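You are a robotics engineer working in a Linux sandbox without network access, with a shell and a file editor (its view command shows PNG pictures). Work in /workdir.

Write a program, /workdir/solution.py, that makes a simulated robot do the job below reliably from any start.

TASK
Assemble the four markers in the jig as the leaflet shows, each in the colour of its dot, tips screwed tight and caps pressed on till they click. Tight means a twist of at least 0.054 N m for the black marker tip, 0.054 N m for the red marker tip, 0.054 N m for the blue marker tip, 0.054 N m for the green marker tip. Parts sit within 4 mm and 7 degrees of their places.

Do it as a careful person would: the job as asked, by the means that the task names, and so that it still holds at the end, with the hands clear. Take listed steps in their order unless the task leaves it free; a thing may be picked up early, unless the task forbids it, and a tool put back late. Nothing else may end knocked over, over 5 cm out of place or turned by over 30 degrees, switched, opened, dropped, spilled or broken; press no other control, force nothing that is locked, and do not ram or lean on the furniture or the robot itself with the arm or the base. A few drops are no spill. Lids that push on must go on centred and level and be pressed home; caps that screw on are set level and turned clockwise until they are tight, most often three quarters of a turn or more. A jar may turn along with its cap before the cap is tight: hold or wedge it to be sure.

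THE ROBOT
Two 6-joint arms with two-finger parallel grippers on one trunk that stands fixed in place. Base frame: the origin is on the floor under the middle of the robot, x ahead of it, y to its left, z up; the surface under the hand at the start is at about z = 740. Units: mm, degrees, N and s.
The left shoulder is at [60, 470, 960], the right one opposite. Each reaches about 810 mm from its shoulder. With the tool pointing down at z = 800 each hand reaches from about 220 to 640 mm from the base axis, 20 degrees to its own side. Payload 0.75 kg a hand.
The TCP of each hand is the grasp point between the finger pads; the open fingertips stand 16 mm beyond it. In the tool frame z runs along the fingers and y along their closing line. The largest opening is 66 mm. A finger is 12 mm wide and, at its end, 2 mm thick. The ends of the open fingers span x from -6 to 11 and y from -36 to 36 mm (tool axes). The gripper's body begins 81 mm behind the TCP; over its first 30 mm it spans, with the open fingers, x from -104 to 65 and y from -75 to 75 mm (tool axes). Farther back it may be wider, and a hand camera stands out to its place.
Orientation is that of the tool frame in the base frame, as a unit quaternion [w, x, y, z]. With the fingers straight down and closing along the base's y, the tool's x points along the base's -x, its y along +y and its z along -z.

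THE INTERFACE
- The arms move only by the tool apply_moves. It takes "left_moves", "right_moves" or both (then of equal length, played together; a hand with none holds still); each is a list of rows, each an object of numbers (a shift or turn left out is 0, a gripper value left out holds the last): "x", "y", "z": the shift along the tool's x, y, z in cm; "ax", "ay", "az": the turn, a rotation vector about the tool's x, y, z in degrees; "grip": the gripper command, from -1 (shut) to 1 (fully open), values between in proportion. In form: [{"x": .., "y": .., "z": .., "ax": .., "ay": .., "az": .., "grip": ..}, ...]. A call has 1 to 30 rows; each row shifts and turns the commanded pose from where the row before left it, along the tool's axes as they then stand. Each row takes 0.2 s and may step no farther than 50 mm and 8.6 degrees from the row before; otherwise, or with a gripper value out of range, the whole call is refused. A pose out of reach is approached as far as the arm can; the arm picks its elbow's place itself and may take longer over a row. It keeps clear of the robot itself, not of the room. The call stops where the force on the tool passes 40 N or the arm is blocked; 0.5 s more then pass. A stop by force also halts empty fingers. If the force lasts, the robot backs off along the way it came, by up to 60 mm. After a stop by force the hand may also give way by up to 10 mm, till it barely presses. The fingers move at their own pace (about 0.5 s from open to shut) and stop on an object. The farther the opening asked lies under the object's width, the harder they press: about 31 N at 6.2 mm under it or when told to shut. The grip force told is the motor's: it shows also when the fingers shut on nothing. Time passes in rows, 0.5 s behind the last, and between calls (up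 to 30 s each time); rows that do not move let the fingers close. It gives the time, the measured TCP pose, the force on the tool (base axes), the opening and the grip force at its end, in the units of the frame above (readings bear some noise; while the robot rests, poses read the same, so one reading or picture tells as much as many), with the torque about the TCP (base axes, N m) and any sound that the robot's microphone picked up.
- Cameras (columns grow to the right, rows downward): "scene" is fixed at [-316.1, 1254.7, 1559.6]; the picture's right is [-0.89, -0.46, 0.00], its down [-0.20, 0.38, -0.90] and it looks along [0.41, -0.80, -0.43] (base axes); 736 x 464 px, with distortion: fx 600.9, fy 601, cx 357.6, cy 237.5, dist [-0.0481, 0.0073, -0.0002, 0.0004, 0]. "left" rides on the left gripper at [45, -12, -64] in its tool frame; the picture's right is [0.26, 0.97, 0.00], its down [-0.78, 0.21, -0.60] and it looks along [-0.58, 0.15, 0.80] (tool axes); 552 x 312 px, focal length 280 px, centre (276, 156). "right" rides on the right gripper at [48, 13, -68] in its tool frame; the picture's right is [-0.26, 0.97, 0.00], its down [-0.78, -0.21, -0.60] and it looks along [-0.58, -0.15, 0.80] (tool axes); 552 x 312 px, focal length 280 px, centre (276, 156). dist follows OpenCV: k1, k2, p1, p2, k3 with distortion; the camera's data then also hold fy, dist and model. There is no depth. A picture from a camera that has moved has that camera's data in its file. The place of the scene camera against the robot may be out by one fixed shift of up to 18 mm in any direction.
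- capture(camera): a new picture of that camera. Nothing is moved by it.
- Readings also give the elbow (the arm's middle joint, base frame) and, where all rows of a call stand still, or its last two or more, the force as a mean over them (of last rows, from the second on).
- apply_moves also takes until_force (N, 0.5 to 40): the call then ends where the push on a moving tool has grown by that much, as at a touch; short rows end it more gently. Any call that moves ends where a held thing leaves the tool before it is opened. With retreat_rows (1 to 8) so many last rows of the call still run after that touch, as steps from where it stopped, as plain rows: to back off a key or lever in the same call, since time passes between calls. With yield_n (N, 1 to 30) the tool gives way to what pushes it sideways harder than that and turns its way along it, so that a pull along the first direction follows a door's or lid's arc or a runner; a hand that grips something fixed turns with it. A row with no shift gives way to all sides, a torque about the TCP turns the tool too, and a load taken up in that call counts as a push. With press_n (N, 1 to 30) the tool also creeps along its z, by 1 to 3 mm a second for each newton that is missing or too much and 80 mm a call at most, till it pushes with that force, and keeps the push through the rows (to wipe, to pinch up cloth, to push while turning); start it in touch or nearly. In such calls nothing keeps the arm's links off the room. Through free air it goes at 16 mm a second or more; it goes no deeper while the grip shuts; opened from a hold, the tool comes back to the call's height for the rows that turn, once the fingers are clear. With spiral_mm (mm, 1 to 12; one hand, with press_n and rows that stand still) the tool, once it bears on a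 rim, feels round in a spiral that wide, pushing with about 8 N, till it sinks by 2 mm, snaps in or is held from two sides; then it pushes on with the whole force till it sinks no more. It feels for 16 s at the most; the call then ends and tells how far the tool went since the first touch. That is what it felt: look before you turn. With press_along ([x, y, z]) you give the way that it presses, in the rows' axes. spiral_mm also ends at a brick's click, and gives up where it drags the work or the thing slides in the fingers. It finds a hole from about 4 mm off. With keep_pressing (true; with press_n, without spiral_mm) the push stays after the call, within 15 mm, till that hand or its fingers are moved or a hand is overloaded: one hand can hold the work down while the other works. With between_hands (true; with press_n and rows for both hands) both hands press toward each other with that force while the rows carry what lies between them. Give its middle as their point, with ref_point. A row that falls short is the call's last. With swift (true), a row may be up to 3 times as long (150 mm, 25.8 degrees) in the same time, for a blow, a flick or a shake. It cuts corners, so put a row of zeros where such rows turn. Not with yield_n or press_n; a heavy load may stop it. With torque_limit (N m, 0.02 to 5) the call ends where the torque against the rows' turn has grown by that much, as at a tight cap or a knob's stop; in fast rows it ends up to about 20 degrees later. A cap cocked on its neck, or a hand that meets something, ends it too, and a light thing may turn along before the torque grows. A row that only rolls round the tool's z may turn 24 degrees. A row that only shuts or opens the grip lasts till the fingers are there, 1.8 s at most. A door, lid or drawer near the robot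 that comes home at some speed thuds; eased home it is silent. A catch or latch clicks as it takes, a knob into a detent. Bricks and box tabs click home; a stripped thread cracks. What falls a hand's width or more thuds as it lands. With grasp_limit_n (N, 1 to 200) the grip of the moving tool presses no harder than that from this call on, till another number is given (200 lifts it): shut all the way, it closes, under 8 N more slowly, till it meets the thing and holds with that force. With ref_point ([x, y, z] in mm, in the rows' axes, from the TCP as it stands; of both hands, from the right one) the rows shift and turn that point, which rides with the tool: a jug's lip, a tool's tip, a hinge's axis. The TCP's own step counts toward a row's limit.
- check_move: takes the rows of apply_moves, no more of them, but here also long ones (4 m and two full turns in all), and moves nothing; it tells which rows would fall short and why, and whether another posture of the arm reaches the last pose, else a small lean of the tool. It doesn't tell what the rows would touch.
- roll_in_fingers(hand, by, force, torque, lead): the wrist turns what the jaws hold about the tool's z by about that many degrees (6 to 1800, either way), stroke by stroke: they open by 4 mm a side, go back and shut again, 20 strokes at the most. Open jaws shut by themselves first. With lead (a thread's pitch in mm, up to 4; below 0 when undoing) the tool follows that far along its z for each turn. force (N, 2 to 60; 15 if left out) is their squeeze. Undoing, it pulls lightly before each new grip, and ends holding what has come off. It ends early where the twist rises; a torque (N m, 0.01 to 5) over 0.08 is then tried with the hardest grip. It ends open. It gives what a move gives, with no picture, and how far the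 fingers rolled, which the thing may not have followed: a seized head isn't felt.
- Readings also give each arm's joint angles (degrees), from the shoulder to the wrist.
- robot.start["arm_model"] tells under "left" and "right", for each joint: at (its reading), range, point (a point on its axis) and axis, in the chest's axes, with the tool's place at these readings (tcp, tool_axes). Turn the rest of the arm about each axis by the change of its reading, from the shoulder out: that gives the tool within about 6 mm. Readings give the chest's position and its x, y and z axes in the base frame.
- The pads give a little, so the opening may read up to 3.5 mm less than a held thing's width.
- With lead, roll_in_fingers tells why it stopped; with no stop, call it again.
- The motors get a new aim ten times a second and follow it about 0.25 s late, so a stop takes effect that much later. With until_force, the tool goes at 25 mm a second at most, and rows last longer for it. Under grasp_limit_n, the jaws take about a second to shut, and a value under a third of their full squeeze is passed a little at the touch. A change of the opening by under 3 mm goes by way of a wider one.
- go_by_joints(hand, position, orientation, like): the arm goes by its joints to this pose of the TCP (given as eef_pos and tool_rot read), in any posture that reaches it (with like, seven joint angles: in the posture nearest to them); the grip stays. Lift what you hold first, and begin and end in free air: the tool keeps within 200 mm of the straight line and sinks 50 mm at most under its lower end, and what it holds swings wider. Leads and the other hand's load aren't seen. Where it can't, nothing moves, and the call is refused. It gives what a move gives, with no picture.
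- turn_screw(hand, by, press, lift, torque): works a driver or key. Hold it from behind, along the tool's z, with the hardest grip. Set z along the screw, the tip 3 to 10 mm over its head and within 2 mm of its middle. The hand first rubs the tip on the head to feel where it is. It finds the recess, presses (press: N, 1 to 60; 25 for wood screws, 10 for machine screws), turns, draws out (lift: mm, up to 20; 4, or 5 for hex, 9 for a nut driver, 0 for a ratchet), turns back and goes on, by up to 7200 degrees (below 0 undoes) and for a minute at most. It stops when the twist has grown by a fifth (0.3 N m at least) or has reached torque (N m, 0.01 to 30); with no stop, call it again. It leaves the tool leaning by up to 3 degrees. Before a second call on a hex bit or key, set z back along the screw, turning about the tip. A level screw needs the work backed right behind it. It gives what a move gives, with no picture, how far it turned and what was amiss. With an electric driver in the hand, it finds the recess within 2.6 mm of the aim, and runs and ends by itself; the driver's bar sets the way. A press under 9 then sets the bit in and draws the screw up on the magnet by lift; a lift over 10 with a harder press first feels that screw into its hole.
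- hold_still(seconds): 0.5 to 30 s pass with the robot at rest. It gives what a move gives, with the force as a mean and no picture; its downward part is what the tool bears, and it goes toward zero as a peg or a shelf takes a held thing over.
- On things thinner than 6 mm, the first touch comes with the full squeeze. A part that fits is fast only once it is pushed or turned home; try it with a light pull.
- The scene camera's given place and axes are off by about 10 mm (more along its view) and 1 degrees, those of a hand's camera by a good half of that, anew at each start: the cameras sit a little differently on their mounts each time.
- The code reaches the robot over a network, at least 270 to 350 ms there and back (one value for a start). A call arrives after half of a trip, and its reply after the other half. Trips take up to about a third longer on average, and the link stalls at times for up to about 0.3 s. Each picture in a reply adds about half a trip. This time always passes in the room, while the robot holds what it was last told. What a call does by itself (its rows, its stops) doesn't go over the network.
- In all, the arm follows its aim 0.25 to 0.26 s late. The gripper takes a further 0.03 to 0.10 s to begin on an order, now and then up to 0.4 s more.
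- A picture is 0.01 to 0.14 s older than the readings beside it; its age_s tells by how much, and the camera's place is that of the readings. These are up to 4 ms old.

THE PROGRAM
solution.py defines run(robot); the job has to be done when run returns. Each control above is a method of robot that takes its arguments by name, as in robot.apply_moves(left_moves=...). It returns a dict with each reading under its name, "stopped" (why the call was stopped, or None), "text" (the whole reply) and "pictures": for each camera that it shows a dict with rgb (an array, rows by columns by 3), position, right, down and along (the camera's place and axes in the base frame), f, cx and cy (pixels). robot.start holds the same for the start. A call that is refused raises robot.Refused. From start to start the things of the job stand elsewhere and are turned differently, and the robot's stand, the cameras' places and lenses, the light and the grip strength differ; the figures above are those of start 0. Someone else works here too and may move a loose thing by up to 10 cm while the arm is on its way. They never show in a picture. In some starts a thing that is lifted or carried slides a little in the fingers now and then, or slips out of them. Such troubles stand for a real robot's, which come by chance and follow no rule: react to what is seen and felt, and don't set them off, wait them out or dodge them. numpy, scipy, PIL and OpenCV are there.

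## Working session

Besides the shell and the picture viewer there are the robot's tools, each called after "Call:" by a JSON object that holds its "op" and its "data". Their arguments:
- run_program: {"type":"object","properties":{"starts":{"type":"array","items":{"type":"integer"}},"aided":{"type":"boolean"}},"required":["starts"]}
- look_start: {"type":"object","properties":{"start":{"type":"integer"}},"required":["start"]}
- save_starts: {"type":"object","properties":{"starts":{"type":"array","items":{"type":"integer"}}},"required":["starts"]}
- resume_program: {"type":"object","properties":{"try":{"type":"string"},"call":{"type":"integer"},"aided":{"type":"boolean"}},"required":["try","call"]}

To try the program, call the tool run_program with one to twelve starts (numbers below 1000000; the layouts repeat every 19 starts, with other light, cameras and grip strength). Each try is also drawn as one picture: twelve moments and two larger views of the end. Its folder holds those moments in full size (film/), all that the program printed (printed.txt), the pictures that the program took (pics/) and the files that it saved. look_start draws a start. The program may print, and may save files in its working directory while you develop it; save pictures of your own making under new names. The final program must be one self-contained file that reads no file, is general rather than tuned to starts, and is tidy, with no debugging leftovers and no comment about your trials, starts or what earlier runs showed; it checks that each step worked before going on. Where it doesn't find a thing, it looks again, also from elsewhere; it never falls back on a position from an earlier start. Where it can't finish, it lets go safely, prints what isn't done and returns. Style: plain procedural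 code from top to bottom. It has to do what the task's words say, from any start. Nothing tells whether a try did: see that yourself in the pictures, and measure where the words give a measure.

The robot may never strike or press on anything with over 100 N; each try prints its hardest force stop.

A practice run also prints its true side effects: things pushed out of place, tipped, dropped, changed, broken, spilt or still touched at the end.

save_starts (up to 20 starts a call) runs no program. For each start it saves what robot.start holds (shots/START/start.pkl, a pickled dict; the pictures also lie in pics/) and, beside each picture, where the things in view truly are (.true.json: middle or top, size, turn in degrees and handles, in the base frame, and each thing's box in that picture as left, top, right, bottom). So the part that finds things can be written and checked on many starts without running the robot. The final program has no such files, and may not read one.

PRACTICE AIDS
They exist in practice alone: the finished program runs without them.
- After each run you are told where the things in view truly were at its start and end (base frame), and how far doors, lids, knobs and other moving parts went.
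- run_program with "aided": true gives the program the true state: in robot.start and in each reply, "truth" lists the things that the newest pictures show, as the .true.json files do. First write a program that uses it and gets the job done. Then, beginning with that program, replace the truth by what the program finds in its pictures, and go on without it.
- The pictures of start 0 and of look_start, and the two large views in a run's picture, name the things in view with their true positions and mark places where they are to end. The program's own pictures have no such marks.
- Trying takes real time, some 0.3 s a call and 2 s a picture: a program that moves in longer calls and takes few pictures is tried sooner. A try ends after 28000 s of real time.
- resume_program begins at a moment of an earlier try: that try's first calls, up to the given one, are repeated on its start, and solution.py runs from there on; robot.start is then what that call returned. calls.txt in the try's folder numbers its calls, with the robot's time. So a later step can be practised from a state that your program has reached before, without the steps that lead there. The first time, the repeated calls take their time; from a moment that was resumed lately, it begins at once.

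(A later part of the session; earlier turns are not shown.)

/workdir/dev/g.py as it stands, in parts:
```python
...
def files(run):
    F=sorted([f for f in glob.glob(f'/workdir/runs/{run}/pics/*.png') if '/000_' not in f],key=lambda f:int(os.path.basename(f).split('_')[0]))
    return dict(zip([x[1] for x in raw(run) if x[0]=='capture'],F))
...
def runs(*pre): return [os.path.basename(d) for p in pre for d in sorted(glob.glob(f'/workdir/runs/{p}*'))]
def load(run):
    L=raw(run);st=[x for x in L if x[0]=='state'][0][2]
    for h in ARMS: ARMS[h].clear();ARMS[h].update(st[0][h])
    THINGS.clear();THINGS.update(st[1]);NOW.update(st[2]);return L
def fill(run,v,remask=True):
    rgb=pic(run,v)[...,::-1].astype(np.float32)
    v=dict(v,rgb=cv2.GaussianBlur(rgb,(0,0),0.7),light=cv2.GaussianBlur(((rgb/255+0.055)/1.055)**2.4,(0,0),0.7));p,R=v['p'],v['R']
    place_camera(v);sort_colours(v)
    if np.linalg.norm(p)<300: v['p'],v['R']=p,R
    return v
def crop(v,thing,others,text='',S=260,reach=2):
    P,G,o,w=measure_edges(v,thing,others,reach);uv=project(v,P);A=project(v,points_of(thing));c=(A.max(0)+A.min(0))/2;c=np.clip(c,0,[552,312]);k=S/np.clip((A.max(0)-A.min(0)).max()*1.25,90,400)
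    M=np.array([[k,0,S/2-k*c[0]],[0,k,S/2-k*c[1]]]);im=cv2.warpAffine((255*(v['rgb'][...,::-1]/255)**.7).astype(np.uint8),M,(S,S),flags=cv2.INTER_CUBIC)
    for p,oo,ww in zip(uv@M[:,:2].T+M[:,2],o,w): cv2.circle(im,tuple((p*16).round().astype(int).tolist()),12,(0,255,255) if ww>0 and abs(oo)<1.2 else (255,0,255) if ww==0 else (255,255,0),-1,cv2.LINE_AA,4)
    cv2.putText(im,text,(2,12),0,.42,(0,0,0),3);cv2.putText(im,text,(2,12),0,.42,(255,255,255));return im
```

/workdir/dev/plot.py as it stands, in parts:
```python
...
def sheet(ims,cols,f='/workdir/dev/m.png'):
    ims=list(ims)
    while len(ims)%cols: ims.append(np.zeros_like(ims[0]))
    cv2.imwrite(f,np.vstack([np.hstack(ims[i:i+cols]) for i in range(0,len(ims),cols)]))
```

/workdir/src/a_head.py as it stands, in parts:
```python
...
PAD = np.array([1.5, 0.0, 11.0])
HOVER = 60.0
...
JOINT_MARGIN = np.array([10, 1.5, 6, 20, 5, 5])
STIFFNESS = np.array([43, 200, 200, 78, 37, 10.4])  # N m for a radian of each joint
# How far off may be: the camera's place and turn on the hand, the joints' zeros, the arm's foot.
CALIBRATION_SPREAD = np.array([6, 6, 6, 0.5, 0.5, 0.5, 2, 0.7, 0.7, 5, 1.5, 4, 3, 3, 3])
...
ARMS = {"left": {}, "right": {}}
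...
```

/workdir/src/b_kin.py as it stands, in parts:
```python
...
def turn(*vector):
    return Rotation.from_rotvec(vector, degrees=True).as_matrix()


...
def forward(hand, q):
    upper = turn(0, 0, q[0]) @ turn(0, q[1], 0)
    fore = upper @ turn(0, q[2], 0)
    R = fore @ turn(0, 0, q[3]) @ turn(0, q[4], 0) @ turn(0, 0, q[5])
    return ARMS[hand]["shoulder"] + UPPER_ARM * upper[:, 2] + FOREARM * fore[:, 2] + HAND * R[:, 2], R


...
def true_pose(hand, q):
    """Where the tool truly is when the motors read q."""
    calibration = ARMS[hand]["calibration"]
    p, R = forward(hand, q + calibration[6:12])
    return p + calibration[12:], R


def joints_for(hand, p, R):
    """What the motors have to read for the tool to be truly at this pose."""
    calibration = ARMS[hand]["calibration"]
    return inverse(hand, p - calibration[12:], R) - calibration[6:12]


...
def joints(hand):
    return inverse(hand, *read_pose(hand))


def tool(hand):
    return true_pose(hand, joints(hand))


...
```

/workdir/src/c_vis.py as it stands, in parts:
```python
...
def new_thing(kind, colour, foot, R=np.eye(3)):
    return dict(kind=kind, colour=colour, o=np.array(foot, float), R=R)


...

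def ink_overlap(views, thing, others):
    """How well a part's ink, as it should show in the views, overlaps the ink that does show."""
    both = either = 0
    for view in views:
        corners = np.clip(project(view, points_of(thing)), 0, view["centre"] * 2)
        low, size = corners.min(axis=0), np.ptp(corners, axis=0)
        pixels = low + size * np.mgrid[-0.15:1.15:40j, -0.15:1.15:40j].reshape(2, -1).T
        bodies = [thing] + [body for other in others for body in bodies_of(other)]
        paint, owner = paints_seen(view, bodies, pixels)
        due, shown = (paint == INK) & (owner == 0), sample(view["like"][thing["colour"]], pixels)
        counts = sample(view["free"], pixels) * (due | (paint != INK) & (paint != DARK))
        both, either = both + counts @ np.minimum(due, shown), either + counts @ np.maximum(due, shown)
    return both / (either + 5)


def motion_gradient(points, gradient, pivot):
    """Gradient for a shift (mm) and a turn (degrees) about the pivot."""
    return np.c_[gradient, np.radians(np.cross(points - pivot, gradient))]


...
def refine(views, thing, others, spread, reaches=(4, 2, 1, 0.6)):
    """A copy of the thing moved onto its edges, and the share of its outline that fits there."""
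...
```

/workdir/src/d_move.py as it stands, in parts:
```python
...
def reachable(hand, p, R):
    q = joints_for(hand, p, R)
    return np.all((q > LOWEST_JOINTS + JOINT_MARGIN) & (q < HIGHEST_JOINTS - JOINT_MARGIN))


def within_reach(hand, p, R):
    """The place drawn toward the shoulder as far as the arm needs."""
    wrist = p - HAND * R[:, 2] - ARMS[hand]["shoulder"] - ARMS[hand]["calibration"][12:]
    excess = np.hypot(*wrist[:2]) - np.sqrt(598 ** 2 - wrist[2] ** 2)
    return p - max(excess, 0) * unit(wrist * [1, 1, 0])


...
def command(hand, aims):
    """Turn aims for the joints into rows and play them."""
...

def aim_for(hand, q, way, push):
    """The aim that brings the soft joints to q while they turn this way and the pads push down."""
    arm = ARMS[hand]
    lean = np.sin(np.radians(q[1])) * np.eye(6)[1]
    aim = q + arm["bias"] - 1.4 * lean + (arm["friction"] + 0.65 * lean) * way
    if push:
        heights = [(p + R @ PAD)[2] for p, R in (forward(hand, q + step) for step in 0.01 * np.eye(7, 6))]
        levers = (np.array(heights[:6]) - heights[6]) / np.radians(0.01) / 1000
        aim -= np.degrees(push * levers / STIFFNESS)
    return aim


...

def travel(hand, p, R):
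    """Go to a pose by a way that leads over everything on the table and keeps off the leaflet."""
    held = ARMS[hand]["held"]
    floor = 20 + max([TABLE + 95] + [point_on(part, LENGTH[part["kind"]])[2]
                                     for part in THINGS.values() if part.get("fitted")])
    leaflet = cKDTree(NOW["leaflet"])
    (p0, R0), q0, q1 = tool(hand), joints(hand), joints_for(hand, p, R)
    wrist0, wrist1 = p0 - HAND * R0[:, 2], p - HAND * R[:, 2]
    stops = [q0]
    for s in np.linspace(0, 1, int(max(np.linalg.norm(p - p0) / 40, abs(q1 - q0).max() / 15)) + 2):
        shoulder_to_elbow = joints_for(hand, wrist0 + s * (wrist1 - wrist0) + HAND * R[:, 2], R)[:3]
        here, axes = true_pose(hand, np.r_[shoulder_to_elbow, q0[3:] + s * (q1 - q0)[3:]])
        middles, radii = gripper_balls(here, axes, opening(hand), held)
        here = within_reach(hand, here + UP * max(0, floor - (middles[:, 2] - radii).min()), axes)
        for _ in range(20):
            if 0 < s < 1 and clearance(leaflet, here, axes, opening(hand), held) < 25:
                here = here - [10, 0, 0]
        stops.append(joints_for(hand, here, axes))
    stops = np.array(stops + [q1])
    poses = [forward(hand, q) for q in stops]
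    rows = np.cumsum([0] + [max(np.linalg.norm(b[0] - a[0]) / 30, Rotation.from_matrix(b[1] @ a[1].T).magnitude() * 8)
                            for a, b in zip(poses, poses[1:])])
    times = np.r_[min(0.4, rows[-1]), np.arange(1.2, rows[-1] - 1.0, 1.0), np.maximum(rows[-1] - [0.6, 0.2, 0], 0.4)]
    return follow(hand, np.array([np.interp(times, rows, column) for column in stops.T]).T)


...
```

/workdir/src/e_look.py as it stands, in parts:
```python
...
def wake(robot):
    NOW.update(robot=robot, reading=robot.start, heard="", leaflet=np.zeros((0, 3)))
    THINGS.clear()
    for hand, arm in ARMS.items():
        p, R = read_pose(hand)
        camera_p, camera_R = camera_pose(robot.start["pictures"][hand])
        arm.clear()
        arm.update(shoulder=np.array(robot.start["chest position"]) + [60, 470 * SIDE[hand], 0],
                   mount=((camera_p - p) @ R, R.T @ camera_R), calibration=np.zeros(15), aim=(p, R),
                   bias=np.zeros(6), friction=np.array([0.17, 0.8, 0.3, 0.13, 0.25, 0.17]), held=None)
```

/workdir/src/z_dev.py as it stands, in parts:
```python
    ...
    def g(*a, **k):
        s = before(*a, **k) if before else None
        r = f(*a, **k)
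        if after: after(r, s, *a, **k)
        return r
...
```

View /workdir/dev/m.png

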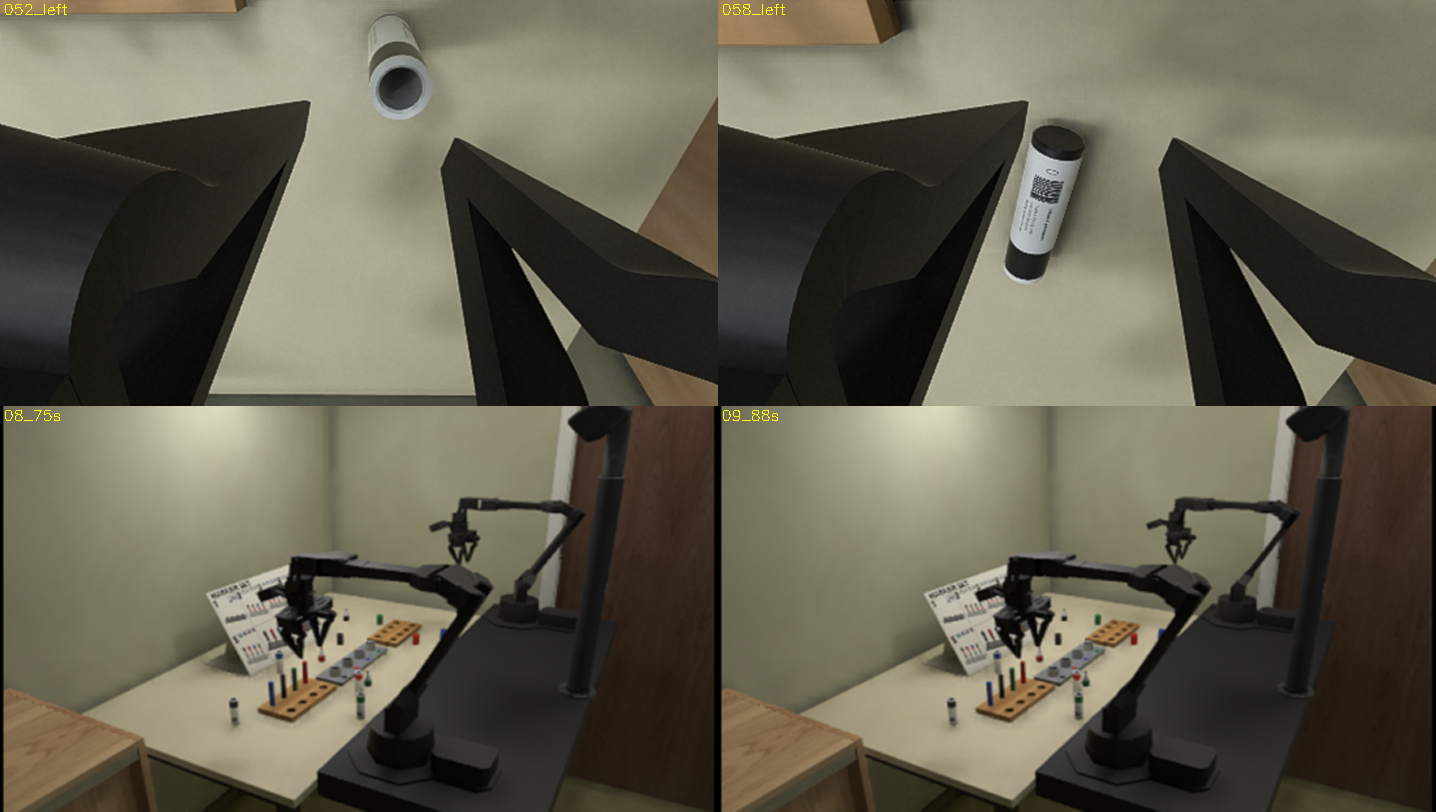

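```bash
cd /workdir; cp -r src /tmp/src_019; python3 - <<'E'
def sub(f,a,b,new):
    s=open(f).read();i=s.index(a);j=s.index(b,i) if b else len(s);open(f,'w').write(s[:i]+new+s[j:])
def rep(f,a,b):
    s=open(f).read();assert s.count(a)==1,(f,a,s.count(a));open(f,'w').write(s.replace(a,b))
open('dev/ed.py','w').write('''def sub(f,a,b,new):
    f='/workdir/src/'+f+'.py';s=open(f).read();i=s.index(a);j=s.index(b,i+1) if b else len(s);open(f,'w').write(s[:i]+new+s[j:])
def rep(f,a,b):
    f='/workdir/src/'+f+'.py';s=open(f).read();assert s.count(a)==1,(f,a,s.count(a));open(f,'w').write(s.replace(a,b))
''')
exec(open('dev/ed.py').read())
sub('c_vis','def ink_overlap','def motion_gradient','')
rep('a_head','''STIFFNESS = np.array([43, 200, 200, 78, 37, 10.4])  # N m for a radian of each joint
''','''# Each joint's stiffness (N m for a radian), its friction (degrees), and how much it sags and
# how much more it rubs for each metre of the hand's lever.
STIFFNESS = np.array([43, 200, 200, 78, 37, 10.4])
FRICTION = np.array([0.12, 0.22, 0.33, 0.19, 0.24, 0.15])
SAG = np.array([0, 2.9, 1.1, 4.4, 4.0, 0])
RUB = np.array([0, 1.75, 0, 0, 0, 0])
''')
sub('d_move','def aim_for','def travel','''def levers(hand, q, depth):
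    """How many metres a point on the tool's axis moves for a radian of each joint."""
    places = np.array([p + depth * R[:, 2] for p, R in (forward(hand, q + step) for step in 0.01 * np.eye(7, 6))])
    return (places[:6] - places[6]) / np.radians(0.01) / 1000


def aim_for(hand, q, step=0, force=(0, 0, 0)):
    """The aim that brings the soft joints to q by this last step while the pads exert a force."""
    weight = levers(hand, q, -100)[:, 2]
    strain = np.degrees(levers(hand, q, PAD[2]) @ force / STIFFNESS)
    way = np.clip(step / 0.1 + np.clip(strain / 0.1, -1, 1), -1, 1)
    return q + SAG * weight + strain + (FRICTION + RUB * abs(weight)) * way


def follow(hand, path, free=True):
    """Lead the joints along a path; in free air, learn from where they come to rest."""
    steps = np.diff([joints(hand), *path], axis=0) * min(len(path), 3)
    aims = [aim_for(hand, q, step) for q, step in zip(path, steps)]
    rest = aim_for(hand, path[-1])
    if not command(hand, aims + [aims[-1]] * 2 + [rest]):
        return False
    if free and reachable(hand, *true_pose(hand, path[-1])):
        ARMS[hand]["aim"] = forward(hand, rest - 0.25 * np.clip(path[-1] - joints(hand), -1, 1))
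    return True


def glide(hand, p, R, pace=15, free=True):
    """Go straight to a true pose, so many mm a row."""
    p0, R0 = tool(hand)
    spin = Rotation.from_matrix(R @ R0.T).as_rotvec(degrees=True)
    count = int(max(np.linalg.norm(p - p0) / pace, np.linalg.norm(spin) / 7)) + 1
    shares = np.arange(1, count + 1) / count
    return follow(hand, [joints_for(hand, p0 + (p - p0) * s, turn(*spin * s) @ R0) for s in shares], free)


def settle(hand, p, R, point=PAD, tolerance=1.2):
    """Correct until this point of the tool is where the pose has it; False if something is in the way."""
    for attempt in range(8):
        here, axes = tool(hand)
        miss = here + axes @ point - p - R @ point
        if np.hypot(*miss[:2]) < tolerance * 1.1 ** attempt and abs(miss[2]) < 1.2 + tolerance:
            break
        if attempt > 1 and np.linalg.norm(miss) > 7 or not glide(hand, p, R):
            return False
    return True


def draw_back(hand):
    p, R = tool(hand)
    glide(hand, within_reach(hand, p - HOVER * R[:, 2], R), R, 12)


''')
rep('e_look','''calibration=np.zeros(15), aim=(p, R),
                   bias=np.zeros(6), friction=np.array([0.17, 0.8, 0.3, 0.13, 0.25, 0.17]), held=None)''','''calibration=np.zeros(15), held=None)
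        arm["aim"] = forward(hand, aim_for(hand, joints(hand)))''')
E
cat > dev/u7.py <<'E'
exec(open('/workdir/dev/g.py').read())
for run in runs('019'):
    L=load(run)
    for x in L:
        if x[0]=='refine' and x[2][-1]['n'] in files(run) and x[3].get('hidden_below',0)>0:
            v=fill(run,x[2][-1]);t,q=refine([v],x[3],x[4],x[5],*x[6]);t2,q2=refine([v],dict(x[3],hidden_below=0),x[4],x[5],*x[6])
            print(f"{q:.2f} {q2:.2f} {np.linalg.norm(t['o']-t2['o']):.2f}",end=' | ')
run='019_start31';L=load(run);x=[x for x in L if x[0]=='refine'][-1];v=fill(run,x[2][-1])
best=[]
for b in range(-60,20,10):
    R=turn(0,0,b)@turn(0,90,0);t=new_thing('barrel','black',np.array([601.4,396,751])-39*R[:,2],R)
    best.append(refine([v],t,[],[10,10,1,.5,.5,20],(8,4,2,1,.6)))
t,q=max(best,key=lambda b:b[1]);print(t,q)
sheet([crop(v,t,[],'',700)],1)
E
rm -f dev/m.png; python3 dev/u7.py
```

```text
0.85 0.75 0.03 | 0.88 0.84 0.03 | 0.88 0.84 0.16 | 0.88 0.83 0.05 | 0.83 0.83 0.00 | 0.77 0.77 0.00 | 0.90 0.86 0.00 | 0.91 0.80 0.01 | 0.89 0.79 0.02 | 0.90 0.79 0.02 | 0.88 0.79 0.07 | 0.89 0.80 0.02 | 0.83 0.71 0.08 | 0.88 0.80 0.02 | 0.85 0.77 0.07 | 0.89 0.79 0.02 | 0.91 0.76 0.03 | 0.91 0.76 0.02 | 0.84 0.77 0.08 | 0.86 0.77 0.03 | 0.90 0.76 0.02 | 0.90 0.71 0.03 | 0.87 0.83 0.04 | 0.80 0.74 0.10 | 0.88 0.79 0.04 | 0.86 0.75 0.04 | 0.83 0.75 0.04 | 0.86 0.80 0.11 | 0.81 0.70 0.03 | 0.91 0.83 0.01 | {'kind': 'barrel', 'colour': 'black', 'o': array([564.39, 407.27, 750.98]), 'R': array([[-0.  ,  0.27,  0.96],
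       [ 0.  ,  0.96, -0.27],
       [-1.  ,  0.  , -0.  ]])} 0.9147727272727273
```

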